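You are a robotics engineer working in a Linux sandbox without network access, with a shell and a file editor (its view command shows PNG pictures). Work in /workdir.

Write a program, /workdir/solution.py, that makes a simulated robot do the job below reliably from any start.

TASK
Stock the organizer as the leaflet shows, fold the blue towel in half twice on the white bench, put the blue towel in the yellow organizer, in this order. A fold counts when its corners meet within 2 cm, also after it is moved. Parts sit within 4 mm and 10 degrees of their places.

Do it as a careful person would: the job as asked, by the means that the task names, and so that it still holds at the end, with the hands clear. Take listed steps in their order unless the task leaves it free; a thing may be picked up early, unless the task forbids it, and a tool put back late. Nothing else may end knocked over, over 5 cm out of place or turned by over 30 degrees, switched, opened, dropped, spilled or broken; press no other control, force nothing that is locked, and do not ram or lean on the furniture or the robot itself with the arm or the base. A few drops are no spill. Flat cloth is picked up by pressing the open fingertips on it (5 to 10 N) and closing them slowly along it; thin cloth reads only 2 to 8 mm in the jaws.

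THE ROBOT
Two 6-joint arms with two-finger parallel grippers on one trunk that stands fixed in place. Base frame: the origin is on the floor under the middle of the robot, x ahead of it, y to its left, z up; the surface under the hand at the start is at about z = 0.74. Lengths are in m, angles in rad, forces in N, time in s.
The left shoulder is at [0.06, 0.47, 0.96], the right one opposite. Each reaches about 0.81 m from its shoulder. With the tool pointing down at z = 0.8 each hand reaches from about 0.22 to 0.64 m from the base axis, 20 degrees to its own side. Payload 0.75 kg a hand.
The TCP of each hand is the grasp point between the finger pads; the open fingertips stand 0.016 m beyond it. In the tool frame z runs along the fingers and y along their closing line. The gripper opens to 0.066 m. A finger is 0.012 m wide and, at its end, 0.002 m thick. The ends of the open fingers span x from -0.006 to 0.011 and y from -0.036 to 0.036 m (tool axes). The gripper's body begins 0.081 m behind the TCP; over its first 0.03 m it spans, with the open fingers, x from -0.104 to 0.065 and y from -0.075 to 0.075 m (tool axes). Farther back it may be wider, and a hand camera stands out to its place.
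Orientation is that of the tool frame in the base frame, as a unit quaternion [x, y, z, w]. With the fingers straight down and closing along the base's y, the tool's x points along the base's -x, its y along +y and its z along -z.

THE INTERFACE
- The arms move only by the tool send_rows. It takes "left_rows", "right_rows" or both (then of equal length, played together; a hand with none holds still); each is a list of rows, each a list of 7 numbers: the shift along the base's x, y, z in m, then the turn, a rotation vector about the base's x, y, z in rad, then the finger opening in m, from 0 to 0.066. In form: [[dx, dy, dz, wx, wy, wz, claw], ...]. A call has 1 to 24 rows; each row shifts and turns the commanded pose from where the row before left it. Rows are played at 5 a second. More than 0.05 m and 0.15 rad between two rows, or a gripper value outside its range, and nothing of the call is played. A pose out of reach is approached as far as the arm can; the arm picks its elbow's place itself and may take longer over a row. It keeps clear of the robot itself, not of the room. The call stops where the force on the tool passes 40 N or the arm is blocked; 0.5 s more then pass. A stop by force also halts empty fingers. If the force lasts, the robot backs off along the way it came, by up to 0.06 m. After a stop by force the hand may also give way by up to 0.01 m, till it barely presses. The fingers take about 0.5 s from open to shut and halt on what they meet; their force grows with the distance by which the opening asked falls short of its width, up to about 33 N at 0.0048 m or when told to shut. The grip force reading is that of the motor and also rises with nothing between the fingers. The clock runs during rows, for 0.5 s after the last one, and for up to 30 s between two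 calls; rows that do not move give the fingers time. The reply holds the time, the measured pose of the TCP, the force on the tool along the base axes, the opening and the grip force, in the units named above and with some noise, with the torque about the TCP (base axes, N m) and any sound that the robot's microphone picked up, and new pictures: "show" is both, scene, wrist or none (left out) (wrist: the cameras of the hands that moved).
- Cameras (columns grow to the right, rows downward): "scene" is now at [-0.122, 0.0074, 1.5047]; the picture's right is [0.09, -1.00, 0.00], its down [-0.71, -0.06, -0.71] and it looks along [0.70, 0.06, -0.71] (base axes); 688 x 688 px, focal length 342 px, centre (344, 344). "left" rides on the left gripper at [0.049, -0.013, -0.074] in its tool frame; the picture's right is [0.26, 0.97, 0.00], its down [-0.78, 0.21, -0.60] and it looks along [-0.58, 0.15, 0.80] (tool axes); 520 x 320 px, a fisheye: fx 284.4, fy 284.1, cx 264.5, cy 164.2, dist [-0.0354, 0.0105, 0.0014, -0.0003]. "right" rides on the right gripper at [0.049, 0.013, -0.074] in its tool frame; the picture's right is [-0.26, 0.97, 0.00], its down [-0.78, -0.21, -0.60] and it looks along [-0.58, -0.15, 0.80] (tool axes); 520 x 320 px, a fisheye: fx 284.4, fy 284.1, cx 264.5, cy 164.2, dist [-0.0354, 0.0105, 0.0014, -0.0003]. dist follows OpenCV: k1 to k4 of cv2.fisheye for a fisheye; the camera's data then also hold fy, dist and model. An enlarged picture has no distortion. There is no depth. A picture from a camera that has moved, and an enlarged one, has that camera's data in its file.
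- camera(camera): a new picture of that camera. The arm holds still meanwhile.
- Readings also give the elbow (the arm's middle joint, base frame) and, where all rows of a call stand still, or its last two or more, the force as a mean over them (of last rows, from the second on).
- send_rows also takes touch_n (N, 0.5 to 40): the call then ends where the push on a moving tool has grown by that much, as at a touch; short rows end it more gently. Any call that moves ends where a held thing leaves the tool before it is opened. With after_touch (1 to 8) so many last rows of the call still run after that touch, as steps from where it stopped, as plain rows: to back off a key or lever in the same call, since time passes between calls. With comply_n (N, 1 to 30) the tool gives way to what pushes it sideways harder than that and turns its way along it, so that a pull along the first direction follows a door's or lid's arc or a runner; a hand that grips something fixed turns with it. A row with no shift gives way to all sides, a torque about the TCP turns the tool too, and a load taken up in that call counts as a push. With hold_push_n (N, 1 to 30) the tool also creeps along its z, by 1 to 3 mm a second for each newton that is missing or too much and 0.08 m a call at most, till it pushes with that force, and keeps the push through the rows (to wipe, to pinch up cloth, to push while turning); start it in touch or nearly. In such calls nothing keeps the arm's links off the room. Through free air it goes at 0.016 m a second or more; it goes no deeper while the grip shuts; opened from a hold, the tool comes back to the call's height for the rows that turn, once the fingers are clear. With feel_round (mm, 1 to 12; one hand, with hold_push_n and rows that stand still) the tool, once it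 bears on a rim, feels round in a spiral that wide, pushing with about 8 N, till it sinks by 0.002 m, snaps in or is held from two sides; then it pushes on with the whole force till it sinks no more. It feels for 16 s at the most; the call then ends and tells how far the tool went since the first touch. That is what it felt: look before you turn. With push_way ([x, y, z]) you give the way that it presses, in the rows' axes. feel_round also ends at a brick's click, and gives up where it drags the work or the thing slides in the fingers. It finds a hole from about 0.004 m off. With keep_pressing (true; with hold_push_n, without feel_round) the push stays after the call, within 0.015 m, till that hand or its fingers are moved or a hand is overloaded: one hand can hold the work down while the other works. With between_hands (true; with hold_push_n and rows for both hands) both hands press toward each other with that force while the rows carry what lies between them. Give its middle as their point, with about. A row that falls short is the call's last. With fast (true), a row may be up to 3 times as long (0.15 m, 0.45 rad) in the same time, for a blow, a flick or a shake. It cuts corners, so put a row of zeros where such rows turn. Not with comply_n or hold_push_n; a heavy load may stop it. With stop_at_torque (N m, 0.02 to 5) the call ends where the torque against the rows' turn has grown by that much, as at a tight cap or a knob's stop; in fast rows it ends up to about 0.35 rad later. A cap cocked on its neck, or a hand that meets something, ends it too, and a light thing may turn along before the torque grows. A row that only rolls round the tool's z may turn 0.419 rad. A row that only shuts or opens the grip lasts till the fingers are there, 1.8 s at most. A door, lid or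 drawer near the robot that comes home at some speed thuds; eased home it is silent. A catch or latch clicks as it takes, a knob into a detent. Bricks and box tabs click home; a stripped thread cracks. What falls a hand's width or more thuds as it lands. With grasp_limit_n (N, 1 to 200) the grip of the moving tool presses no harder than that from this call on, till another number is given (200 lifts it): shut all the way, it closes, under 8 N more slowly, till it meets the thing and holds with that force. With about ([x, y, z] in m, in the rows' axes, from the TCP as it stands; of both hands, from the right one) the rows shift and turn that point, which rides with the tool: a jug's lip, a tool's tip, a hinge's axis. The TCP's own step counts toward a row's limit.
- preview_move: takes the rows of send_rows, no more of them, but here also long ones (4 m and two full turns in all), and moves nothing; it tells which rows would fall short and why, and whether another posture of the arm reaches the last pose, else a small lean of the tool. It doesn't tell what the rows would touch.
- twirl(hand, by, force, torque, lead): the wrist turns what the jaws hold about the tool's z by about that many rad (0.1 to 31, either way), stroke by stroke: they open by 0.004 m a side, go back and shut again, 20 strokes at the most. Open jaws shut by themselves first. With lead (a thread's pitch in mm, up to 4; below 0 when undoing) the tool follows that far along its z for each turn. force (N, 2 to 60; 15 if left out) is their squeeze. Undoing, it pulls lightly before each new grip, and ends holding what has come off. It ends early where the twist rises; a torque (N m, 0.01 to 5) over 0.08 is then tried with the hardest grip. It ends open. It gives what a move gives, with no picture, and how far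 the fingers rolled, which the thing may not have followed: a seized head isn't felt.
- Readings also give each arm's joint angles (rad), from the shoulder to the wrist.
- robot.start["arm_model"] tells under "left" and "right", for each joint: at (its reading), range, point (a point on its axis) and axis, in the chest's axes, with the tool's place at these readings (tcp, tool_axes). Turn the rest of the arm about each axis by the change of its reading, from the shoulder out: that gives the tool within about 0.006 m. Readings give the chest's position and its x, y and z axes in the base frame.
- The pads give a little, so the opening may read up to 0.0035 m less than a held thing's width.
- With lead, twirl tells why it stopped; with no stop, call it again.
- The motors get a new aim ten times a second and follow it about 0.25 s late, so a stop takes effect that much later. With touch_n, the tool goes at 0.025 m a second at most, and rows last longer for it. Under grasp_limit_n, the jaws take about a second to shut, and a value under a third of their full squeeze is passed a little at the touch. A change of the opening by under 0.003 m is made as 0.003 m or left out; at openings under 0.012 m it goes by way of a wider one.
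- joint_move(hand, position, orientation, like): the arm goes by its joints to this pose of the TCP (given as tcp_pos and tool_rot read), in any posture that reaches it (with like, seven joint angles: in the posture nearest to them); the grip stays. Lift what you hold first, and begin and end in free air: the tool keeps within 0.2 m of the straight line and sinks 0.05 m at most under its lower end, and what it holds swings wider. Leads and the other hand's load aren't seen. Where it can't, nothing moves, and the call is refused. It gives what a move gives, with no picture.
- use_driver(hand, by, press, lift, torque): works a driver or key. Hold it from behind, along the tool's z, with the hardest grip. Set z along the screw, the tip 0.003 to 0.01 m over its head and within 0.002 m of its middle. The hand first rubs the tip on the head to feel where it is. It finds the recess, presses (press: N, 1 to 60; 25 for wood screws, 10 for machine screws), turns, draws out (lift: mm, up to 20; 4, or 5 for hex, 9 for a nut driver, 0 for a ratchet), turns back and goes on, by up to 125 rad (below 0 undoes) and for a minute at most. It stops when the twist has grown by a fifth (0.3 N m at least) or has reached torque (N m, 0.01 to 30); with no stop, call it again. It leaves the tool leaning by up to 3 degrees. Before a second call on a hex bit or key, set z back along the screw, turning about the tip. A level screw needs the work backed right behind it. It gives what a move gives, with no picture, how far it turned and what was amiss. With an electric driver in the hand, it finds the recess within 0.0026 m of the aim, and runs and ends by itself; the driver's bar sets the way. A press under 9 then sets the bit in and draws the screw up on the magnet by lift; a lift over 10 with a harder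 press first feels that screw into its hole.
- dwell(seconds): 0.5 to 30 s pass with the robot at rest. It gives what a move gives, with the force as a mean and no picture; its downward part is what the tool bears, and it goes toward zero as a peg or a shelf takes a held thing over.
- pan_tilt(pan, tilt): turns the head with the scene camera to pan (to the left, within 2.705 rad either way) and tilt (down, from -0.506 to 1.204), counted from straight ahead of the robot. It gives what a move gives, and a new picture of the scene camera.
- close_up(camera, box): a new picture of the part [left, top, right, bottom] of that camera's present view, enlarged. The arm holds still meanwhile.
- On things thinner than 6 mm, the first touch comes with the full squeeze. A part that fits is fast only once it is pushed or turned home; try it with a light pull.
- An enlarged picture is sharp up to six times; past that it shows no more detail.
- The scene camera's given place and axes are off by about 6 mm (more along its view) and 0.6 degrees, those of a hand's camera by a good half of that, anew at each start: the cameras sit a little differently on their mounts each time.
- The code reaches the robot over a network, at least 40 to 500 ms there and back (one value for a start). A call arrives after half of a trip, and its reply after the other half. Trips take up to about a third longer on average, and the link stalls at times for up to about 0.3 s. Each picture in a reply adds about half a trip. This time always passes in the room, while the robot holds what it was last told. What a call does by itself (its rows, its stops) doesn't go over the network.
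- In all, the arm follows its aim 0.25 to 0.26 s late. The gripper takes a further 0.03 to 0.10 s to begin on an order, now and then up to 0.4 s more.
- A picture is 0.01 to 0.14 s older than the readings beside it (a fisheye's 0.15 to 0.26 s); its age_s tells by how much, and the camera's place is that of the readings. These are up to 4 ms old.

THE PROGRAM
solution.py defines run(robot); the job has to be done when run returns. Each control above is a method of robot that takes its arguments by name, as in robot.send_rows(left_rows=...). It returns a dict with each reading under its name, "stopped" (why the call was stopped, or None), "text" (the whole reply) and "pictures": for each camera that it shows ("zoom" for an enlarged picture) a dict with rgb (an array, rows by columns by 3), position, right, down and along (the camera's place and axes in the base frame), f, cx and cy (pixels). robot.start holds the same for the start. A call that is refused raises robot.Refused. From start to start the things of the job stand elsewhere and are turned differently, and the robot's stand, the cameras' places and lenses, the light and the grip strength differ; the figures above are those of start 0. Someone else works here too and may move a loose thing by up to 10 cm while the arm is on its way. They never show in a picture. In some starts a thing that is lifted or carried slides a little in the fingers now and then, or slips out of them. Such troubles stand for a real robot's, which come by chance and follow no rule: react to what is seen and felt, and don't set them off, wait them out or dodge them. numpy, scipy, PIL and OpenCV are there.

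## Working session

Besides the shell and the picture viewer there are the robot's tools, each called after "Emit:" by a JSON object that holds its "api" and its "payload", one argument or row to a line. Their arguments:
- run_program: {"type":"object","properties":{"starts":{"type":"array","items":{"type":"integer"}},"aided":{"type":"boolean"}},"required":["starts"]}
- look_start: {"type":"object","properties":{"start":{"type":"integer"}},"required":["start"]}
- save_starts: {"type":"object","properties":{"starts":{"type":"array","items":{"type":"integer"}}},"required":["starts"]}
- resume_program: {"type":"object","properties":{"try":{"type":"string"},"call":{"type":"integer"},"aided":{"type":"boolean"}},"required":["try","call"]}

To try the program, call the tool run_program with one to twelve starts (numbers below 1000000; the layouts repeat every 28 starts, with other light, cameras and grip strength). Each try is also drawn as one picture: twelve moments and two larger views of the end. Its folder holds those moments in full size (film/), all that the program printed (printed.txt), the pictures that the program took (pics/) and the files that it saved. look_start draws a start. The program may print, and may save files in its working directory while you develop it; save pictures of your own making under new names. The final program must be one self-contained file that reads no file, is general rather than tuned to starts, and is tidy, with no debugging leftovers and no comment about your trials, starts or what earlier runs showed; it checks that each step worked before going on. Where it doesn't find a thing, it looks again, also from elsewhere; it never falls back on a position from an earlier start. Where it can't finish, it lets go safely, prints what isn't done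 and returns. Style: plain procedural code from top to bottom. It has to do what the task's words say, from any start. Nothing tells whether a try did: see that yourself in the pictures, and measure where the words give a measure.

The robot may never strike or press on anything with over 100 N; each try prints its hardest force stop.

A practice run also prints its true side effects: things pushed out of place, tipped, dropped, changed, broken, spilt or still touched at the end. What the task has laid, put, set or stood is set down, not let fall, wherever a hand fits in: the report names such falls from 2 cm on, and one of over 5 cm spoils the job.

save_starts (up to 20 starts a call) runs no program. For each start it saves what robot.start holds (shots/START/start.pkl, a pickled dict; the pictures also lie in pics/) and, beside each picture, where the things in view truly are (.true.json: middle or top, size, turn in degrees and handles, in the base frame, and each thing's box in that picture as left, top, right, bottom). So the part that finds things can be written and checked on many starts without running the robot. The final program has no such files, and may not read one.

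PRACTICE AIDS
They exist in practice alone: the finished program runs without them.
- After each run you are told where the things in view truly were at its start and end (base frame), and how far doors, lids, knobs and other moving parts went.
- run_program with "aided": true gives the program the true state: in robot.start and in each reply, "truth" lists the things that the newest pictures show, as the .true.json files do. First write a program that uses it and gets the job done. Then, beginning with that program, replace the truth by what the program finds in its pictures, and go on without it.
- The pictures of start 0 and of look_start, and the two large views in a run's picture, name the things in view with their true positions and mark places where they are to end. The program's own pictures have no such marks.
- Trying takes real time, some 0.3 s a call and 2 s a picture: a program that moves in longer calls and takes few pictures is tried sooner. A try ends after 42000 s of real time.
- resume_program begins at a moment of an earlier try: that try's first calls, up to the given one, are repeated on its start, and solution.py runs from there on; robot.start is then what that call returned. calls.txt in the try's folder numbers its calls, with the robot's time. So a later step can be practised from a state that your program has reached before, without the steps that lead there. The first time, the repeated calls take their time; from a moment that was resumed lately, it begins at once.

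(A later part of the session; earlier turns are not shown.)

```bash
cd /workdir; cat dev/t27.py; cat dev/b.sh; cat dev/e28.py
```

```text
def rect(x0, y0, x1, y1, turn=0):
    P = np.array([(x0, y0), (x1, y0), (x1, y1), (x0, y1)]); P = P.mean(0) + (P - P.mean(0)) @ rot_z(turn)[:2, :2].T
    return np.vstack([np.linspace(a, b, int(norm(a - b) / 0.002), endpoint=False) for a, b in zip(P, np.roll(P, -1, 0))])
def run(robot):
    global look_at_towel, corner_in, shove, wheel, edge_in
    resumed(robot, '066_start0/top00.pkl'); D = pickle.load(open('/workdir/runs/066_start0/top00.pkl', 'rb'))
    for h in ARM: ARM[h]['camera'] = mounted(hand_view(robot, h), tcp(h))
    E = float(os.environ['E']); TOP['edges'] = TOP['edges'].copy(); TOP['edges'][0] = E; LEAFLET['pose'] = LEAFLET['pose'] + [max(E - 0.255, 0), 0, 0]
    for n in NIPPLES: n.update(state='seated', middle=seat_of(n), axis=UP)
    TOP['towel'] = False; TOP['heights'] = widened(height_map(), 0.012); global pair_gap; pair_gap = lambda: 0; PAR.update(open1=0.05,open2=0.058,push1=13,push2=20)
    b, l = np.roll([SHORT, LONG], int(os.environ['S'])); x, y = fold_corner(); S = {'now': rect(x, y, x + l, y + b)}
    def look_at_towel(robot):
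        stand_aside(robot); TOWEL['camera'] = D['cam']; return S['now']
    _shove, _wheel = shove, wheel
    def shove(robot, point, end, turn, level=CLOTH):
        ok = _shove(robot, point, end, turn, level)
        if ok: S['now'] = end + (S['now'] - point) @ rot_z(turn)[:2, :2].T
        return ok
    def wheel(robot, middle, axis, half, place, turn):
        ok = _wheel(robot, middle, axis, half, place, turn); log('WHEEL', ok)
        if ok: S['now'] = place + (S['now'] - middle) @ rot_z(turn)[:2, :2].T
        return ok
    def after(name, now):
        f = globals()[name]
        def g(*a, **k): log('==', name); r = f(*a, **k); S['now'] = now(); return r
        globals()[name] = g
    _fa = fold_across; global_ = globals()
    def fa(robot, pair, layers):
        length = LONG if layers == 1 else SHORT; log('== fold', layers); r = _fa(robot, pair, layers); m = TOWEL['middle']; w = edge_length(pair)
        S['now'] = rect(m[0] - length / 4, m[1] - w / 2, m[0] + length / 4, m[1] + w / 2); return r
    global_['fold_across'] = fa
    after('draw_into_tray', lambda: rect(0.48, -0.31, 0.65, -0.16))
    corner_in = lambda cam, corner, w=0: corner['point'] + 0.002
    edge_in = lambda *a: -0.003
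    _sa = spread_at; global_['spread_at'] = lambda *a: np.minimum(_sa(*a), 0.002)
    keep = look_at_towel(robot)
    def poly(P): P = np.array(P); return np.vstack([np.linspace(a, b, int(norm(a - b) / 0.002), endpoint=False) for a, b in zip(P, np.roll(P, -1, 0))])
    _te = take_end
    def te(robot, hand, way):
        p = tips('left' if hand == 'right' else 'right')[:2]; s = SIDE[hand]; S['diag'] = abs(way[0]) < 0.01
        S['now'] = poly([(p[0], p[1]), (p[0], p[1] + 0.42), (p[0] - 0.22, p[1] + 0.2)] if not S['diag'] else [p + (0, 0.21 * s), p + (-0.07 * s, 0.12 * s), p, p + (0.07 * s, 0.12 * s)])
        r = _te(robot, hand, way); log('== end', hand, r, mm(tips('left') if 'tip' in ARM['left'] else 0), mm(tips('right') if 'tip' in ARM['right'] else 0)); return r
    global_['take_end'] = te
    _ht = hang_taut
    def ht(robot, widest):
        r = _ht(robot, widest)
        if not S.get('diag'): lead_cloth(robot, {'left': [[*(tips('right') + [0, 0.28, 0]), ARM['left']['yaw']]]})
        return r
    global_['hang_taut'] = ht
    log('== pair'); open_towel(robot, keep); look_at_towel(robot)
    blob = poly([(0.45,0.2),(0.55,0.22),(0.6,0.33),(0.5,0.3),(0.42,0.36)]); S['now'] = blob; TOWEL['fresh'] = True; log('== drag'); open_towel(robot, blob); look_at_towel(robot); TOWEL['tries'] = 9; S['now'] = keep
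    log('== hang'); open_towel(robot, keep); look_at_towel(robot); S['now'] = keep
    log('== pull'); S['now'] = rect(x - 0.06, y - 0.03, x + l - 0.06, y + b - 0.03); log(pull_clear(robot, S['now'])); S['now'] = rect(x, y, x + SHORT, y + LONG); log('CROSS', lies_crosswise(robot)); S['now'] = keep; log('CROSS', lies_crosswise(robot))
    log('FOLDED', fold_towel(robot)); log('PUT', put_towel_in(robot)); log('STILL', folded_in_tray(robot)); log('UNDO'); open_towel(robot, S['now'])
_fo = follow
def follow(robot, paths, grip=None, **o):
    if len(paths) == 2:
        n = max(map(len, paths.values())); P = [p + p[-1:] * (n - len(p)) for p in (paths['left'], paths['right'])]; g = list(map(hands_gap, *P))
        if min(g) < 0.022: log('      PATHGAP', mm(min(g)), mm(paths['left'][-1][0]), mm(paths['right'][-1][0]))
    return _fo(robot, paths, grip, **o)
#!/bin/bash
# b.sh expfile... : build solution.py from the parts + dev helpers + experiment
cd /workdir; cat dev/p[0-8]_*.py dev/x_*.py > solution.py; for f in "$@"; do cat dev/$f >> solution.py; done

SPAN = 1250
def run(robot):
    begin(robot); LIMIT[0] = TRUTH['time'] + SPAN
    try:
        make_room(robot, [])
        for n in NIPPLES: n.update(state='seated', middle=seat_of(n), axis=UP)
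        TOP['towel'] = False; TOP['heights'] = widened(height_map(), 0.012)
        while fold_towel(robot):
            if LIMIT[0] - TRUTH['time'] < 60: LIMIT[0] = TRUTH['time'] + 60
            ok = put_towel_in(robot); log('IN', ok, ok and folded_in_tray(robot), spread4())
            if LIMIT[0] - TRUTH['time'] < 250: break
    except GiveUp as e: log('GIVEUP', e)
    look_away(robot)
```

```bash
cd /workdir; sed -n 1,420p dev/p5_towel.py
```

```text
# ---------------------------------------------------------------- seeing the towel

CLOTH = BENCH + 0.002
SHORT, LONG = 0.297, 0.333
# Where the towel is, where grips on it have failed, toward which heading its corners lie while it is folded, whether it has
# yet been lifted, which ways it was dragged, and how often it was handled: in all, and since pulls and other tries last helped.
TOWEL = {'middle': np.array([0.5, 0.3]), 'missed': [], 'loose': None, 'fresh': True, 'drags': [], 'steps': 0, 'pulls': 0, 'tries': 0}


def is_blue(rgb):
    colour = cv2.GaussianBlur(rgb.astype(np.float32), (0, 0), 0.7)
    return (colour[..., 2] > 1.25 * colour[..., 0] + 4) & (colour[..., 2] > 1.05 * colour[..., 1])


def area_of(outline):
    return cross(outline, np.roll(outline, -1, 0)).sum() / 2


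def centre_of(outline):
    ahead = np.roll(outline, -1, 0)
    return cross(outline, ahead) @ (outline + ahead) / (6 * area_of(outline))


def towel_outline(camera):
    """The outline of the towel on the bench, counterclockwise in steps of 2 mm."""
    grid = level_grid((0.55, 0.2), 0.68, 0.001, CLOTH)[260:-300]
    blue = is_blue(sample(camera, grid)) & (grid[..., :2] @ TOP['inward'][1] > TOP['edges'][1])
    blue = cv2.morphologyEx(blue.astype(np.uint8), cv2.MORPH_CLOSE, np.ones((3, 3)))
    contours = cv2.findContours(blue, cv2.RETR_EXTERNAL, cv2.CHAIN_APPROX_NONE)[0]
    contour = max(contours, key=cv2.contourArea, default=None)
    if contour is None or cv2.contourArea(contour) < 4000:
        return None
    points = grid[contour[:, 0, 1], contour[:, 0, 0], :2]
    points = (np.roll(points, 1, 0) + points + np.roll(points, -1, 0)) / 3
    if area_of(points) < 0:
        points = points[::-1]
    along = np.r_[0, np.cumsum(norm(np.diff(points, axis=0)))]
    return np.column_stack([np.interp(np.arange(0, along[-1], 0.002), along, points[:, k]) for k in (0, 1)])


def outline_corners(outline):
    """The points of the outline that can be taken between the fingers, with how much each is like a true corner."""
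    ahead, behind = np.roll(outline, -14, 0) - outline, np.roll(outline, 14, 0) - outline
    angles = np.arctan2(cross(ahead, behind), (ahead * behind).sum(1)) % (2 * np.pi)
    found = []
    for index in np.argsort(angles):
        if angles[index] > 2.45:
            break
        if any(norm(outline[index] - other['point']) < 0.04 for other in found):
            continue
        straight = []
        for way in (1, -1):
            side = outline[(index + way * np.arange(2, 160)) % len(outline)]
            lengths = [n for n in range(8, 158, 6) if np.abs(cross(side[:n] - side[0], unit(side[n] - side[0]))).max() < 0.004]
            straight.append(0.002 * max(lengths, default=4))
        square = np.exp(-((angles[index] - np.pi / 2) / 0.6) ** 2)
        found.append({'point': outline[index], 'inward': unit(unit(ahead[index]) + unit(behind[index])),
                      'angle': angles[index], 'straight': straight,
                      'quality': square * (0.4 + 0.3 * sum(min(length / 0.15, 1) for length in straight))})
    return found


def edge_length(pair):
    return norm(pair['left']['point'] - pair['right']['point'])


def frame_of(pair):
    """The ways along the edge between two corners, from right to left, and away from the robot."""
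    along = unit(pair['left']['point'] - pair['right']['point'])
    return along, np.array([along[1], -along[0]])


def box_of(outline):
    """The smallest box round an outline: its middle, its long and short side and the long one's heading."""
    middle, (a, b), angle = cv2.minAreaRect(outline.astype(np.float32))
    return np.array(middle), max(a, b), min(a, b), np.radians(angle) + np.pi / 2 * (b > a)


def fit_sides(outline):
    """Where the outline's four sides meet, counterclockwise from near right, how much of each corner is missing, and how crooked the sides are."""
    middle, _, _, angle = box_of(outline)
    turn = rot_z(wrap(4 * angle) / 4)[:2, :2]
    local = (outline - middle) @ turn
    room, lines, crooked = np.abs(local).max(0) - np.abs(local), [], 0
    for axis, sign in ((0, -1), (1, -1), (0, 1), (1, 1)):
        points = local[(sign * local[:, axis] > 0) & (room[:, axis] < 0.06) & (room[:, 1 - axis] > 0.035)]
        if len(points) < 20:
            return None, np.full(4, np.inf), np.inf
        slope, offset = np.polyfit(points[:, 1 - axis], points[:, axis], 1)
        crooked = max(crooked, np.abs(points[:, axis] - slope * points[:, 1 - axis] - offset).max())
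        lines.append(np.r_[np.roll([1, -slope], axis), -offset])
    meets = np.cross(lines, np.roll(lines, -1, 0))
    corners = middle + meets[:, :2] / meets[:, 2:] @ turn.T
    return corners, cKDTree(outline).query(corners)[0], crooked


def side_lengths(corners):
    """The lengths of the near, right, far and left side."""
    return norm(corners - np.roll(corners, 1, 0))


def look_at_towel(robot):
    """The towel's outline in the scene camera's view."""
    stand_aside(robot)
    middle = at(TOWEL['middle'], CLOTH)
    for half in (0.25, 0.36, 0.6, 0.3):
        camera = scene_zoom(robot, middle, half)
        outline = towel_outline(camera)
        if outline is not None:
            middle = at(centre_of(outline), CLOTH)
            pixels = project(camera, np.column_stack([outline, np.full(len(outline), CLOTH)]))
            if pixels.min() > 4 and (pixels.max(0) < np.subtract(camera['rgb'].shape[1::-1], 5)).all():
                TOWEL['middle'] = middle[:2]
                TOWEL['camera'] = camera  #dev
                learn_offset(outline)  #dev
                return outline
    raise GiveUp('the towel is not to be seen')


def corner_in(camera, corner, within=0.025):
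    """Where a camera shows this corner, or None."""
    grid = level_grid(corner['point'], within + 0.007, 0.0005, CLOTH)
    blue = cv2.morphologyEx(is_blue(sample(camera, grid)).astype(np.uint8), cv2.MORPH_OPEN, np.ones((3, 3)))
    shifts = grid[blue > 0, :2] - corner['point']
    if len(shifts) < 200:
        return None
    depth = shifts @ corner['inward'] + 0.3 * np.abs(cross(shifts, corner['inward']))
    shift = shifts[depth < depth.min() + 0.001].mean(0)
    return corner['point'] + shift if norm(shift) < within else None


def edge_in(camera, point, front, level=CLOTH):
    """How far beyond a point a camera shows the towel's edge that faces this heading. Or None."""
    steps = np.stack(np.meshgrid(np.arange(0.025, -0.025, -0.0005), np.arange(-0.025, 0.025, 0.001)), -1)
    blue = is_blue(sample(camera, on_organizer(steps, level, np.r_[point, front])))
    rows = blue.any(1) & ~blue[:, 0]
    return np.percentile(steps[0, np.argmax(blue[rows], 1), 0], 70) if rows.sum() > 15 else None


def stack_spread(camera, corner, inward, level):
    """How far apart a camera shows the layers at a corner of the folded towel, along its two sides:
    from the steps in the outline, and from the dark lines that edges draw on the layers under them."""
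    steps = np.stack(np.meshgrid(*[np.arange(-0.03, 0.07, 0.0005)] * 2, indexing='ij'), -1)
    patch = sample(camera, on_organizer(steps, level, np.r_[corner, inward - np.pi / 4]))
    blue = cv2.morphologyEx(is_blue(patch).astype(np.uint8), cv2.MORPH_CLOSE, np.ones((5, 5)))
    if blue.mean() < 0.1:
        return np.full(2, np.inf)
    rim = max(cv2.findContours(blue, cv2.RETR_EXTERNAL, cv2.CHAIN_APPROX_NONE)[0], key=cv2.contourArea)[:, 0, ::-1].astype(float)
    rim = sum(np.roll(rim if area_of(rim) > 0 else rim[::-1], shift, 0) for shift in (-1, 0, 1)) / 3
    ahead, behind = unit(np.roll(rim, -7, 0) - rim), unit(np.roll(rim, 7, 0) - rim)
    found = rim[(cross(ahead, behind) > 0) & ((ahead * behind).sum(1) > -0.77) & (rim.max(1) < 190)]
    if not len(found):
        return np.full(2, np.inf)
    grey, inmost = cv2.GaussianBlur(patch.sum(2).astype(np.float32), (0, 0), 0.8), found.max(0)
    for axis, shape in enumerate(((1, 9), (9, 1))):
        dark = cv2.blur(cv2.morphologyEx(grey, cv2.MORPH_BLACKHAT, np.ones(shape)) / grey.clip(1), shape)
        dark = np.moveaxis((dark > 0.08) & (blue > 0), axis, 0)[min(int(found[:, axis].max()) + 16, 190):][:50]
        inmost[1 - axis] = max(inmost[1 - axis], np.median((dark * np.arange(len(blue))).max(1)))
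    return 0.0005 * (inmost - found.min(0))


def spread_at(robot, corners, k, level=CLOTH):
    """How far apart the layers lie at one of the four corners, along the side that follows it and the one before it."""
    inward = bearing(unit(corners[[(k + 1) % 4, k - 1]] - corners[k]).sum(0))
    camera = scene_zoom(robot, at(corners[k] + 0.028 * heading(inward), level), 0.075)
    dump(camera, 'stack'); log('   stack', k, stack_spread(camera, corners[k], inward, level).round(3))
    return stack_spread(camera, corners[k], inward, level)


# ---------------------------------------------------------------- handling cloth

BODY_RIMS = np.array([np.add(middle, np.multiply(half, (x, y, 1))) for middle, half in BODY for x in (-1, 1)
                      for y in np.linspace(-1, 1, int(half[1] / 0.012) + 1)])


def leaning(hand, point, axes, toward, angles, tip=None):
    """The poses with the fingertips at a point that lean further by these angles toward a heading, and which of them are possible."""
    axes = rot_z(toward) @ rot_y(-angles) @ rot_z(-toward) @ axes
    positions = point - np.einsum('nij,nj->ni', axes, low_tip(axes) if tip is None else tip + 0 * axes[:, 0])
    fine = reaches(hand, positions, axes) & reaches(hand, positions - 0.008 * UP, axes)
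    return positions, axes, fine & (sunk(TOP['heights'], BODY_RIMS, positions, axes) < -0.006)


def reaching(hand, point, yaw, lean=0, pitch=0, toward=None, most=1.2, tip=None):
    """The pose with the fingertips at a point that leans so much, or more or less toward a heading as the reach asks for. Or None."""
    toward = bearing(point - SHOULDER[hand]) if toward is None else toward
    more = np.arange(-max(lean, 0), most, 0.02)
    positions, axes, fine = leaning(hand, point, rot_y(pitch) @ tool(yaw, lean), toward, more, tip)
    best = np.argmin(np.abs(more) + 25 * strain(hand, positions, axes) + 10 * ~fine)
    return (positions[best], axes[best]) if fine.any() else None


def level_tips(hand, point, yaw, lean=0, most=0.8):
    """As reaching, with both fingertips at the same height."""
    outward = heading(yaw) @ (point - SHOULDER[hand])[:2] > 0
    return reaching(hand, point, yaw, lean, 0, yaw if outward else yaw + np.pi, most - lean if outward else min(most, 0.5))


def effort(hand, pose):
    return np.arccos(min(-pose[1][2, 2], 1)) + 15 * strain(hand, *pose)


def rolled(pose, yaw, angle):
    """The pose turned about its fingertips so that the finger to the left of the heading yaw stands higher."""
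    axes = rot(angle * at(heading(yaw), 0)) @ pose[1]
    return pose[0] + (pose[1] - axes) @ low_tip(axes), axes


def tips(hand):
    return point_of(hand, ARM[hand]['tip'])


def holds_cloth(hand):
    return 'tip' in ARM[hand] and ARM[hand]['width'] > 0.0008


def follow_on(robot, paths, **options):
    """Follows the paths to their ends, also where the joints' friction is read as a force and stops the call."""
    count, done = max(map(len, paths.values())), 0
    paths = {hand: [tcp(hand)] + path + path[-1:] * (count - len(path)) for hand, path in paths.items()}
    for _ in range(3):
        reply = follow(robot, {hand: path[done + 1:] for hand, path in paths.items()}, **options)
        if not reply['stopped']:
            break
        done = min(np.argmin(sum(norm([pose[0] for pose in path] - tcp(hand)[0]) for hand, path in paths.items())), count - 1)
    return reply


def hover(robot, grips, show='wrist'):
    """Brings each hand's open fingertips over the pose of its grip. Returns the hands' cameras."""
    paths = {}
    for hand, grip in grips.items():
        (position, axes), path = grip['pose'], [tcp(hand)]
        if norm((path[0][0] - position)[:2]) > 0.05:
            path += line(hand, path[-1], (at(position, 0.89) - 0.03 * axes[:, 2] * [1, 1, 0], axes), 0.048)
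        paths[hand] = path[1:] + line(hand, path[-1], (position + 0.035 * UP, axes), 0.048)
        ARM[hand]['grip'] = grip['opening']
    if not show:
        return follow_on(robot, paths)
    pictures = follow_on(robot, {hand: path + path[-1:] * 3 for hand, path in paths.items()}, show=show)['pictures']
    return {hand: hand_camera(pictures[hand], hand, ARM[hand]['read'], ARM[hand]['error']) if hand in pictures
            else hand_view(robot, hand) for hand in grips}


def press_down(robot, grips, within=None):
    """Sets the fingertips down from just over their poses, making up for where the joints' friction leaves them."""
    poses = {hand: grip['pose'] for hand, grip in grips.items()}
    follow(robot, {hand: line(hand, tcp(hand), (position + (0.005 if within else 0.01) * UP, axes), 0.02)
                   for hand, (position, axes) in poses.items()}, grasp_limit_n=200)
    for hand, (position, axes) in poses.items() if within else ():
        log('    over', mm(tcp(hand)[0] - position))
        aim(robot, hand, low_tip(axes), position + axes @ low_tip(axes), within)
        log('    aimed', mm(tcp(hand)[0] + tcp(hand)[1] @ low_tip(axes) - position - axes @ low_tip(axes)))
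    depths = {hand: np.interp(norm(tcp(hand)[0] - SHOULDER[hand]), [0.35, 0.55], [0.004, 0.007]) for hand in grips}
    if within:
        follow(robot, {hand: [(at(tcp(hand)[0], position[2] - depths[hand] / 2), tcp(hand)[1])] for hand, (position, _) in poses.items()})
    else:
        follow(robot, {hand: line(hand, tcp(hand), (position - at(0.5 * (tcp(hand)[0] - position), depths[hand]), axes), 0.007)
                       for hand, (position, axes) in poses.items()})
    for hand, grip in grips.items():
        ARM[hand].update(tip=low_tip(grip['pose'][1]), yaw=grip['yaw'], lean=grip.get('lean', 0), pitch=0, inner=grip.get('inner', 0))
    log('    down', *[(mm(tips(hand) - p - a @ low_tip(a)), mm(turn_between(a, tcp(hand)[1]))) for hand, (p, a) in poses.items()])


def bear_down(robot, grips, push):
    """Builds up the push under the fingertips and makes up for how the soft arms bend under it, so that both fingers bear alike."""
    for turns, ahead in enumerate((push, 0, 0, 0, 0)):
        commands, slants = {}, []
        for hand, grip in grips.items():
            position, axes = tcp(hand)
            outward = at(unit((position - SHOULDER[hand])[:2]), 0)
            slants.append(axes[2, 1] - grip['pose'][1][2, 1])
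            turn = 0.002 * ahead * np.cross(UP, outward) + 1.3 * slants[-1] * np.cross(UP, axes[:, 1])
            commands[hand] = [(-0.0008 * share * ahead * outward, rot(share * turn) @ DOWN) for share in (0, 0.3, 0.6, 1, 1)]
        log('    bear', *[(mm(tips(hand) - grip['pose'][0] - grip['pose'][1] @ ARM[hand]['tip']), mm(slant), int(ARM[hand]['force'][2])) for slant, (hand, grip) in zip(slants, grips.items())])
        if turns > 1 and np.abs(slants).max() < 0.004:
            break
        send(robot, commands, {hand: [ARM[hand]['grip']] * 4 for hand in grips}, hold_push_n=push, push_way=[0, 0, -1])


def rub(robot, goals, push, step=0.007):
    """Moves each hand's fingers slowly to an opening while their tips press and drift by a shift."""
    start = {hand: ARM[hand]['grip'] for hand in goals}
    shares = np.linspace(0, 1, int(max(abs(opening - start[hand]) for hand, (opening, _) in goals.items()) / step) + 2)
    for _ in range(3):
        shares = np.r_[shares[0], shares[0], shares, 1]
        reply = send(robot, {hand: [(share * at(drift, 0), DOWN) for share in shares] for hand, (_, drift) in goals.items()},
                     {hand: start[hand] + (opening - start[hand]) * shares[1:] for hand, (opening, _) in goals.items()},
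                     hold_push_n=push, push_way=[0, 0, -1])
        if not reply['stopped']:
            break
        done = min((ARM[hand]['width'] - start[hand]) / (opening - start[hand]) for hand, (opening, _) in goals.items())
        shares = np.unique(np.r_[shares[shares > done], 1])
    for hand, (opening, _) in goals.items():
        ARM[hand]['slack'][1], ARM[hand]['grip'] = 1, opening
    log('    rubbed', *[(mm(tips(hand)), ARM[hand]['width']) for hand in goals])


def raise_tips(robot, hands, height, **options):
    follow_on(robot, {hand: line(hand, tcp(hand), (tcp(hand)[0] + (BENCH + height - tips(hand)[2]) * UP, tcp(hand)[1]), 0.012)
                      for hand in hands}, **options)


def leave_cloth(robot, hands):
    """Raises the hands, which open wide once they are off the cloth."""
    level = max(tips(hand)[2] for hand in hands) - BENCH
    if min(ARM[hand]['grip'] for hand in hands) < 0.045:
        raise_tips(robot, hands, level + 0.012)
        send(robot, {hand: [ARM[hand]['read']] * 2 for hand in hands}, {hand: [0.05] for hand in hands})
    raise_tips(robot, hands, level + 0.05)
    for hand in hands:
        del ARM[hand]['tip']


def let_go(robot, hands, opening=0.03):
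    send(robot, {hand: [ARM[hand]['read']] * 3 for hand in hands}, {hand: [0.012, opening] for hand in hands})
    leave_cloth(robot, hands)


def close_on_cloth(robot, grips, push=7, step=0.007, least=0.0008):
    """Presses the open fingertips down and closes them slowly. Tells whether all of them hold so much cloth, and else lets go."""
    press_down(robot, grips)
    rub(robot, {hand: (0, grip['drift']) for hand, grip in grips.items()}, push, step)
    raise_tips(robot, grips, 0.014)
    log('    closed', *[(hand, ARM[hand]['width'], nearest_true(tips(hand))) for hand in grips])
    if all(ARM[hand]['width'] > least for hand in grips):
        return True
    let_go(robot, list(grips))
    return False


def gather(robot, grips, push, squeeze=200):
    """Pinches up a ridge midway between each hand's fingertips. Shut in one go, they take a lower layer too."""
    press_down(robot, grips, 0.001)
    bear_down(robot, grips, push)
    for _ in range(3):
        t0 = TRUTH['time']  #dev
        reply = send(robot, {hand: [ARM[hand]['read']] * 2 for hand in grips}, {hand: [0] for hand in grips})
        log('    shut %.1f' % (TRUTH['time'] - t0), *[(mm(tips(hand) - grip['pose'][0] - grip['pose'][1] @ ARM[hand]['tip']), ARM[hand]['width'], int(ARM[hand]['force'][2])) for hand, grip in grips.items()])
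        if not reply['stopped']:
            break
    for hand in grips:
        ARM[hand]['slack'][1], ARM[hand]['grip'] = 1, 0
    raise_tips(robot, grips, 0.008, grasp_limit_n=squeeze)


def gather_twofold(robot, hand, grip, push):
    """Pinches up both layers, once more if the fingers close too far. Tells whether they hold enough."""
    for again in (False, True):
        if again:
            hold_still(robot, hand, [0.012, grip['opening']])
        gather(robot, {hand: grip}, push, 14)
        log('   seed', hand, gathers(), [ARM[hand]['width'] for hand in ARM])
        if ARM[hand]['width'] > 0.0017:
            return True
    return False


def clear_of_other(hand, pose):
    return all(hands_gap(pose, tcp(other)) > 0.015 for other in ARM if other != hand and holds_cloth(other))


def grip_yaw(hand, corner, turn, across=False):
    """The yaw for taking a corner that is then turned by so much, closing along its middle line or across it. Or None."""
    point, options = at(corner['point'] + (0.024 if across else 0.008) * corner['inward'], CLOTH), []
    outward = bearing(point - SHOULDER[hand])
    for skew in (0, 0.25, -0.25) + (0.5, -0.5) * across:
        for half in (0, np.pi):
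            yaw = outward + wrap(bearing(corner['inward']) + np.pi / 2 * (not across) + skew + half - outward)
            pose = level_tips(hand, point, yaw, most=0.8 if across else 0.5)
            twist = max(abs(yaw - outward), abs(yaw + turn - outward))
            if pose is not None and twist < 2.6 and clear_of_other(hand, pose):
                options.append((effort(hand, pose) + abs(skew) + 0.1 * twist, yaw))
    return min(options, default=(0, None))[1]


def can_take(hand, corner, turn):
    free = room_at(corner['point']) > 0.01 and organizer_gap(corner['point']) > 0.035
    return ((free or beyond_tray(corner['point'] + 0.03 * corner['inward']) < -0.025)
            and any(grip_yaw(hand, corner, turn, across) is not None for across in (False, True)))


def nip(robot, hand, corner, turn):
    """Takes a corner by its tip, with one finger on the cloth and the other pressed on the bench just outside it."""
    corner, yaw = dict(corner), grip_yaw(hand, corner, turn)
    if yaw is None:
        return False
    side = np.sign(heading(yaw + np.pi / 2) @ corner['inward'])
    for bite in (0.026, 0.03):
        middle = bite * corner['inward'] - (bite + 0.01) / 2 * side * heading(yaw + np.pi / 2)
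        pose = level_tips(hand, at(corner['point'] + middle, CLOTH), yaw, most=0.56)
        grip = {'pose': pose, 'yaw': yaw, 'opening': bite + 0.01, 'drift': (0, 0)}
        seen = None if pose is None else corner_in(hover(robot, {hand: grip})[hand], corner)
        if seen is None:
            log('   nip: not seen', hand, pose is None)
            break
        log('   nip', hand, 'seen', mm(seen - corner['point']), 'effort %.2f' % effort(hand, pose), nearest_true(at(seen, CLOTH)))
        grip['pose'] = rolled((pose[0] + at(seen - corner['point'], 0), pose[1]), yaw, 0.05 * side)
        grip['inner'] = side
        if close_on_cloth(robot, {hand: grip}, step=0.013):
            return True
        corner['point'] = seen
    return False


def pinch(robot, hand, corner, turn, inset=0.026, opening=OPEN):
    """Takes a corner with a finger on either side of it."""
    yaw = grip_yaw(hand, corner, turn, across=True)
    pose = None if yaw is None else level_tips(hand, at(corner['point'] + inset * corner['inward'], CLOTH), yaw)
    if pose is None:
        return False
    log('   pinch', hand, 'effort %.2f' % effort(hand, pose), nearest_true(at(corner['point'], CLOTH)))
    grip = {'pose': pose, 'yaw': yaw, 'opening': opening, 'drift': (0, 0)}
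    seen = corner_in(hover(robot, {hand: grip})[hand], corner)
    if seen is not None:
        grip['pose'] = pose[0] + at(seen - corner['point'], 0), pose[1]
    return close_on_cloth(robot, {hand: grip}, step=0.01)
```

```bash
cd /workdir; sed -n 420,760p dev/p5_towel.py
```

```text
def take_corner(robot, hand, corner, turn):
    if nip(robot, hand, corner, turn) or pinch(robot, hand, corner, turn) or pinch(robot, hand, corner, turn, 0.036):
        return True
    TOWEL['missed'].append(corner['point'])
    return False


def take_top_corner(robot, hand, corner, turn):
    """Takes only the uppermost layer at a corner, if it can."""
    return pinch(robot, hand, corner, turn, 0.03, 0.04) or take_corner(robot, hand, corner, turn)


def cloth_path(hand, points):
    """The poses that bring the holding fingertips to these points (x, y, z, yaw, lean, pitch), as far as they reach."""
    path = [tcp(hand)]
    for point in np.array(points):
        outward = bearing(point[:3] - SHOULDER[hand])
        pose = reaching(hand, point[:3], np.clip(point[3], outward - 2.6, outward + 2.6), *point[4:], tip=ARM[hand]['tip'])
        if pose is None: log('    OUT OF REACH', hand, point)  #dev
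        path.append(pose or path[-1])
    return path[1:]


def lead_cloth(robot, ways, step=0.03):
    """Leads the held cloth through each hand's points (x, y, z, yaw and maybe lean and pitch). Tells whether all of them still hold it."""
    starts = {hand: [*tips(hand), ARM[hand]['yaw'], ARM[hand]['lean'], ARM[hand]['pitch']] for hand in ways}
    ways = {hand: np.array([starts[hand]] + [[*point, *starts[hand][len(point):]] for point in way]) for hand, way in ways.items()}
    lengths = np.max([norm(np.diff(way, axis=0) * [1, 1, 1, 0.2, 0.2, 0.2]) for way in ways.values()], axis=0)
    along = np.r_[0, np.cumsum(lengths + 1e-6)]
    shares, paths = np.linspace(0, along[-1], int(along[-1] / step) + 2)[1:], {}
    for hand, way in ways.items():
        paths[hand] = cloth_path(hand, np.column_stack([np.interp(shares, along, column) for column in way.T]))
        ARM[hand]['yaw'], ARM[hand]['lean'], ARM[hand]['pitch'] = way[-1, 3:]
    follow_on(robot, paths)
    return all(map(holds_cloth, ways))


def smooth_out(robot, hands):
    """Sets the held corners down where they are and lets go, stroking those that are held by their tips outward."""
    for _ in range(2):
        if max(abs(tips(hand)[2] - CLOTH - 0.004) for hand in hands) > 0.003:
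            lead_cloth(robot, {hand: [[*tips(hand)[:2], CLOTH + 0.004, ARM[hand]['yaw']]] for hand in hands}, 0.012)
    send(robot, {hand: [ARM[hand]['read']] * 2 for hand in hands}, {hand: [0.012 if ARM[hand]['inner'] else 0.05] for hand in hands})
    ends = {hand: tips(hand)[:2] - 0.019 * ARM[hand]['inner'] * heading(ARM[hand]['yaw'] + np.pi / 2) for hand in hands if ARM[hand]['inner']}
    if ends:
        lead_cloth(robot, {hand: [[*end, CLOTH + z, ARM[hand]['yaw']] for z in (0.003, -0.003)] for hand, end in ends.items()}, 0.007)
    leave_cloth(robot, hands)


def shove(robot, point, end, turn, level=CLOTH):
    """Presses the open fingertips on the towel and slides and turns it with them. Tells whether a hand reaches."""
    shares = np.linspace(0, 1, int(max(norm(end - point) / 0.02, abs(turn) / 0.1)) + 2)

    def path(hand, yaw, shares):
        return [level_tips(hand, at(point + share * (end - point), level), yaw + share * turn) for share in shares]

    options = []
    for hand in ARM:
        for yaw in bearing((point + end) / 2 - SHOULDER[hand][:2]) - turn / 2 + np.linspace(-1.2, 1.2, 9):
            poses = path(hand, yaw, np.linspace(0, 1, 7))
            if all(pose is not None for pose in poses):
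                options.append((max(effort(hand, pose) for pose in poses), hand, yaw))
    if not options:
        return False
    _, hand, yaw = min(options)
    poses = [pose for pose in path(hand, yaw, shares) if pose is not None]
    grips = {hand: {'pose': (poses[0][0] + 0.002 * UP, poses[0][1]), 'yaw': yaw, 'opening': OPEN}}
    hover(robot, grips)
    press_down(robot, grips)
    lower = min(tips(hand)[2] - level - 0.002, 0.01) * UP
    follow(robot, {hand: [(position + lower, axes) for position, axes in poses[:1] + poses]}, hold_push_n=14, push_way=[0, 0, -1])
    log('   shoved', hand, mm(tcp(hand)[0] - poses[-1][0]), mm(turn_between(poses[-1][1], tcp(hand)[1])), ARM[hand]['force'])
    leave_cloth(robot, [hand])
    TOWEL['middle'] = end
    return True


def hands_gap(left, right):
    points = gripper_points(0.03)[::3]
    return cKDTree(left[0] + points @ left[1].T).query(right[0] + points @ right[1].T)[0].min()


def wheel(robot, middle, axis, half, place, turn):
    """Presses a hand on each end of the towel, so far from its middle along the heading axis,
    and slides and turns it with both, keeping it taut. Tells whether they reach."""
    def path(hand, yaw, count):
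        return [reaching(hand, at(middle + share * (place - middle) + SIDE[hand] * (half + min(0.03 * share, 0.007)) * heading(axis + share * turn),
                                  CLOTH), yaw + share * turn, most=0.9) for share in np.linspace(0, 1, count)]

    options = {hand: [(yaw, path(hand, yaw, 6)) for yaw in axis + np.arange(-4, 4) * np.pi / 4] for hand in ARM}
    options = {hand: [(yaw, poses) for yaw, poses in found if None not in poses and abs(yaw_of(hand, poses[-1]) - yaw_of(hand, poses[0]) - turn) < 1]
               for hand, found in options.items()}
    choices = [(min(min(map(hands_gap, left, right)), 0.06) - 0.01 * max(effort('left', pose) for pose in left)
                - 0.01 * max(effort('right', pose) for pose in right) - 0.002 * (abs(yaw_of('left', left[0])) + abs(yaw_of('right', right[0]) - 1)), a, b)
               for a, left in options['left'] for b, right in options['right'] if min(map(hands_gap, left, right)) > 0.025]
    if not choices:
        return False
    yaws = dict(zip(ARM, max(choices)[1:]))
    paths = {hand: path(hand, yaw, int(max(norm(place - middle) / 0.02, abs(turn) / 0.1)) + 4) for hand, yaw in yaws.items()}
    log('   wheel', max(choices), axis, turn)
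    grips = {hand: {'pose': (poses[0][0] + 0.002 * UP, poses[0][1]), 'yaw': yaws[hand], 'opening': 0} for hand, poses in paths.items()}
    hover(robot, grips, None)
    press_down(robot, grips)
    follow(robot, {hand: [(position + min(tips(hand)[2] - CLOTH - 0.002, 0.01) * UP, axes) for position, axes in poses[:1] * 2 + poses]
                   for hand, poses in paths.items()}, hold_push_n=8, push_way=[0, 0, -1])
    log('   wheeled', *[(mm(tcp(hand)[0] - paths[hand][-1][0]), ARM[hand]['force']) for hand in ARM])
    leave_cloth(robot, list(ARM))
    TOWEL['middle'] = place
    return True


# ---------------------------------------------------------------- pulling the towel open

def room_at(points):
    """How far points are inside the free part of the bench."""
    return np.min([bench_margin(points), organizer_gap(points), leaflet_gap(points)], axis=0)


def worth_trying(outline):
    """The outline's corners other than the ends of a fold, those counting less where a grip has failed."""
    return [dict(corner, quality=corner['quality'] * 0.2 ** sum(norm(corner['point'] - point) < 0.03 for point in TOWEL['missed']))
            for corner in outline_corners(outline) if TOWEL['loose'] is None or corner['inward'] @ heading(TOWEL['loose']) < -0.4]


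def within_reach(hand, points):
    return (0.2 < norm(points - SHOULDER[hand][:2])) & (norm(points - SHOULDER[hand][:2]) < 0.655)


def trail(body, way, lengths):
    """A flat thing is dragged by a point, its middle lying at body from there. Returns its turn and its travel."""
    arm = 1.2 * norm(body)
    before = wrap(bearing(-body) - way)
    after = 2 * np.arctan(np.tan(before / 2) * np.exp(-lengths / arm))
    return after - before, lengths + arm * np.log(np.cos(before / 2) ** 2 / np.cos(after / 2) ** 2)


def possible_drags(hand, hull, centre, corner):
    """For each drag by this corner that the room allows: its end, the towel's turn and the towel's travel."""
    point, lengths, drags = corner['point'], np.arange(0.04, 0.5, 0.025), []
    least = min(room_at(hull).min() - 0.02, 0.0)
    for way in bearing(point - centre) + np.radians(np.arange(-90, 91, 10)):
        turns, travels = trail(centre - point, way, lengths)
        ends = point + lengths[:, None] * heading(way)
        hulls = ends[:, None] + (hull - point) @ np.swapaxes(rot_z(turns), 1, 2)[:, :2, :2]
        fine = (room_at(hulls).min(1) > least) & (room_at(ends) > 0.035) & within_reach(hand, ends) & (organizer_gap(ends) > 0.055)
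        for k in range(np.argmin(np.r_[fine, False])):
            drags.append({'hand': hand, 'corner': corner, 'end': ends[k], 'turn': turns[k], 'travel': travels[k],
                          'way': way, 'hull': hulls[k], 'body': centre - point})
    return drags


def carried(drag, points):
    return drag['end'] + (points - drag['corner']['point']) @ rot_z(drag['turn'])[:2, :2].T


def plan_drag(outline):
    """The drag that pulls out the most cloth or brings a corner to the right hand, also counting the next one. Or None."""
    hull = cv2.approxPolyDP(cv2.convexHull(outline.astype(np.float32)), 0.006, True)[:, 0].astype(float)
    centre, corners = centre_of(outline), worth_trying(outline)
    for corner in corners:
        out = unit(corner['point'] - centre)
        corner['short'] = max(np.hypot(SHORT, LONG) - np.ptp(hull @ out), 0)
        corner['fresh'] = 1 / (1 + 3 * sum(weight * max(out @ way, 0) ** 4 for way, weight in TOWEL['drags']))

    def gain(drag):
        corner, right = drag['corner'], SHOULDER['right'][:2]
        spread = min(drag['travel'], 1.6 * corner['short'] + 0.02, 0.28)
        handed = ramp(norm(drag['end'] - right), 0.68, 0.6) - ramp(norm(corner['point'] - right), 0.68, 0.6)
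        return corner['quality'] * corner['fresh'] * (spread + 0.25 * max(handed, 0)) * (1 - 0.25 * abs(drag['turn']))

    best = (0, None)
    for corner in corners:
        hand = next((hand for hand in ARM if can_take(hand, corner, 0)), None)
        drags = sorted(possible_drags(hand, hull, centre, corner) if hand else [], key=lambda drag: -gain(drag))
        for drag in drags[:6] + drags[6::12]:
            later = [0]
            for other in corners:
                moved = dict(other, point=carried(drag, other['point']))
                if other is not corner and other['quality'] > 0.25 and within_reach('left', moved['point']) and room_at(moved['point']) > 0.01:
                    later += map(gain, possible_drags('left', drag['hull'], carried(drag, centre), moved))
            score = gain(drag) + 0.3 * max(later) + 0.1 * min(room_at(drag['hull']).min(), 0)
            if score > best[0]:
                best = (score, drag)
    return best[1]


def drag_towel(robot, drag):
    """Drags the towel low over the bench by a corner, which pulls out what is tucked under."""
    hand, corner = drag['hand'], drag['corner']
    if not take_corner(robot, hand, corner, drag['turn']):
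        return
    start, way = tips(hand)[:2], []
    length = norm(drag['end'] - start)
    for gone in np.linspace(0, length, 8)[1:]:
        way.append([*(start + gone * unit(drag['end'] - start)), CLOTH + min(0.014, 0.004 + 0.2 * (length - gone)),
                    ARM[hand]['yaw'] + trail(drag['body'], drag['way'], gone)[0]])
    lead_cloth(robot, {hand: way})
    smooth_out(robot, [hand])
    TOWEL.update(middle=carried(drag, corner['point'] + drag['body']), missed=[],
                 drags=[(rot_z(drag['turn'])[:2, :2] @ way, 0.6 * weight) for way, weight in TOWEL['drags'] + [(-unit(drag['body']), 1.6)]])


# ---------------------------------------------------------------- spreading the towel

def turn_for(pair):
    return wrap(np.pi / 2 - bearing(pair['left']['point'] - pair['right']['point']))


def best_pair(outline):
    """The two corners, one for each hand, that most likely are the ends of one edge. Returns that likelihood too."""
    corners, best = worth_trying(outline), (0, None)
    for pair in ({'right': right, 'left': left} for right in corners for left in corners if left is not right):
        edge, turn = bearing(pair['left']['point'] - pair['right']['point']), turn_for(pair)
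        angles = np.array([wrap(edge - bearing(pair['right']['inward'])), wrap(bearing(pair['left']['inward']) - edge - np.pi)])
        square = np.exp(-np.sum(((angles * np.sign(angles.sum()) - np.pi / 4) / 0.55) ** 2))
        score = (np.sqrt(pair['left']['quality'] * pair['right']['quality']) * (0.25 + 0.75 * square) * (1 - 0.1 * abs(turn))
                 * np.interp(edge_length(pair), [0.18, 0.27, 0.305, 0.32, 0.34, 0.36], [0, 1, 1, 0.8, 0.8, 0])
                 * np.prod([ramp(norm(pair[hand]['point'] - SHOULDER[hand][:2]), 0.95, 0.58) for hand in ARM]))
        if score > best[0] and abs(turn) < 1.9 and all(can_take(hand, pair[hand], turn) for hand in ARM):
            best = (score, pair)
    return best


def corner_again(robot, corner):
    """The corner as it lies now that the towel may have been shifted."""
    outline = towel_outline(scene_zoom(robot, at(corner['point'], CLOTH), 0.25))
    alike = [other for other in (outline_corners(outline) if outline is not None else [])
             if other['inward'] @ corner['inward'] > 0.7 and norm(other['point'] - corner['point']) < 0.07]
    return min(alike, key=lambda other: norm(other['point'] - corner['point']), default=corner)


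def take_anywhere(robot, outline, take):
    """Takes the towel with one hand, by its best corner if one can be reached."""
    corners = sorted(worth_trying(outline), key=lambda corner: -corner['quality'])
    for hand in ARM:
        for corner in corners:
            if corner['quality'] > 0.1 and can_take(hand, corner, 0):
                return take(robot, hand, corner, 0)
    inside = outline[::10] + 0.03 * unit(centre_of(outline) - outline[::10])
    for hand in ARM:
        for point in inside[np.argsort(-room_at(inside))]:
            yaw = bearing(point - SHOULDER[hand][:2])
            pose = level_tips(hand, at(point, CLOTH + 0.003), yaw)
            if (pose is not None and (room_at(point) > 0.02 or beyond_tray(point) < -0.04)
                    and all(norm(point - missed) > 0.03 for missed in TOWEL['missed'])):
                grips = {hand: {'pose': pose, 'yaw': yaw, 'opening': OPEN, 'drift': (0, 0)}}
                hover(robot, grips)
                TOWEL['missed'].append(point)
                return close_on_cloth(robot, grips, step=0.013)
    if not TOWEL['missed']:
        raise GiveUp('the towel lies out of reach')
    TOWEL['missed'].clear()


def other_hand(hand):
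    return 'left' if hand == 'right' else 'right'


def take_end(robot, hand, way):
    """Takes the corner of the towel that lies farthest along a way, while the other hand holds on.
    Returns where the towel ends, or None if that is too near the other hand."""
    def turn(corner):
        return turn_for({hand: corner, other_hand(hand): held})

    outline, held = look_at_towel(robot), {'point': tips(other_hand(hand))[:2]}
    end = outline[np.argmax(outline @ way - (norm(outline - held['point']) < 0.14))]
    snap('end', [(end + 0.05 * way, end)])
    if (end - held['point']) @ way < 0.03 or norm(end - held['point']) < 0.14:
        return None
    corners = [corner for corner in outline_corners(outline) if (end - corner['point']) @ way < 0.04
               and norm(corner['point'] - held['point']) > 0.14 and can_take(hand, corner, turn(corner))]
    if corners:
        best = max(corners, key=lambda corner: corner['point'] @ way + 0.04 * corner['quality'])
        take_corner(robot, hand, best, turn(best))
    return end


def fold_corner():
    """Where the towel's near right corner is to lie for folding."""
    x = max(TOP['edges'][0] + 0.04, 0.3)
    return np.array([x, max(organizer_corners()[:, 1].max() + 0.04, np.interp(x, [0.3, 0.4], [0.01, -0.04]))])


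def hang_out(robot, hand, x, y):
    """Lifts the towel by one hand till it hangs free over a place, which leaves a true corner lowest,
    and lays that end out toward the other hand. Tells whether the hand still holds it."""
    start, yaw = tips(hand), ARM[hand]['yaw']
    end = -0.5 * SIDE[hand] + np.clip(yaw + 0.5 * SIDE[hand], -1.2, 1.2)
    ARM[hand].update(lean=0, pitch=0)
    stand_aside(robot)
    lead_cloth(robot, {hand: [[*start[:2], max(start[2], BENCH + 0.12), yaw], [x, max(start[1], y - 0.1), BENCH + 0.35, end],
                              [x, y, BENCH + 0.46, end]]}, 0.04)
    note(robot.dwell(seconds=1))
    TOWEL['middle'] = np.array([x + 0.05, y + 0.12 * SIDE[hand]])
    stations = ((0.045, 0.39), (0.18, 0.24), (0.34, 0.08) if hand == 'left' else (0.21, 0.2))
    return lead_cloth(robot, {hand: [[x, y + SIDE[hand] * out, BENCH + z, end] for out, z in stations]})


def take_lowest(robot, hand):
    """Takes the corner that hangs lowest from the other hand. Tells whether it did."""
    place, shift = fold_corner() + [0.06, 0.08 + 0.04 * SIDE[hand]], np.zeros(2)
    for _ in range(3):
        held = hang_out(robot, other_hand(hand), *(place + shift))
        end = take_end(robot, hand, heading(SIDE[hand] * np.pi / 2)) if held else None
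        if end is None or holds_cloth(hand) or norm(end - place - shift) > 0.22:
            break
        shift = np.clip(shift + place - end, -0.09, 0.04)
    return holds_cloth(hand)


def span():
    return norm(tips('left') - tips('right'))


def lead_edge(robot, stations, width, y, step=0.03, twists=None):
    """Carries the edge held by both hands through stations (x, z over the bench), square to the robot, so wide and about y.
    On the way, a hand named in twists turns by so much more and comes to lean so much."""
    edge = tips('left') - tips('right')
    start = np.r_[(tips('left') + tips('right')) / 2, norm(edge[:2]), wrap(bearing(edge) - np.pi / 2)]
    goals = np.array([[x, y, BENCH + z, width, 0] for x, z in stations])
    states, ways = np.vstack([np.linspace(start, goals[0], 7), goals[1:]]), {}
    gone = np.cumsum(norm(np.diff(states[:, :3], axis=0)) + 1e-6)
    for hand, arm in ARM.items():
        twist, lean = (twists or {}).get(hand, (0, arm['lean']))
        ways[hand] = [[*(state[:2] + SIDE[hand] * state[3] / 2 * heading(state[4] + np.pi / 2)), state[2],
                       arm['yaw'] + state[4] - start[4] + share * twist, arm['lean'] + share * (lean - arm['lean'])]
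                      for state, share in zip(states[1:], gone / gone[-1])]
    return lead_cloth(robot, ways, step)


def hanging_twists(hands):
    """For those of the hands that hold a corner by its tip: the twist and lean that set it as it would hang by itself.
    So the edge between the hands doesn't flop over."""
    edge, twists = bearing(tips('left') - tips('right')), {}
    for hand in hands:
        inward = SIDE[hand] * np.cos(ARM[hand]['yaw'] - edge) < 0
        if ARM[hand]['inner'] and (inward or hand == 'left'):
            twists[hand] = wrap(2 * (edge - ARM[hand]['yaw'])) / 2, 0.6 if inward else -0.6
    return twists
```

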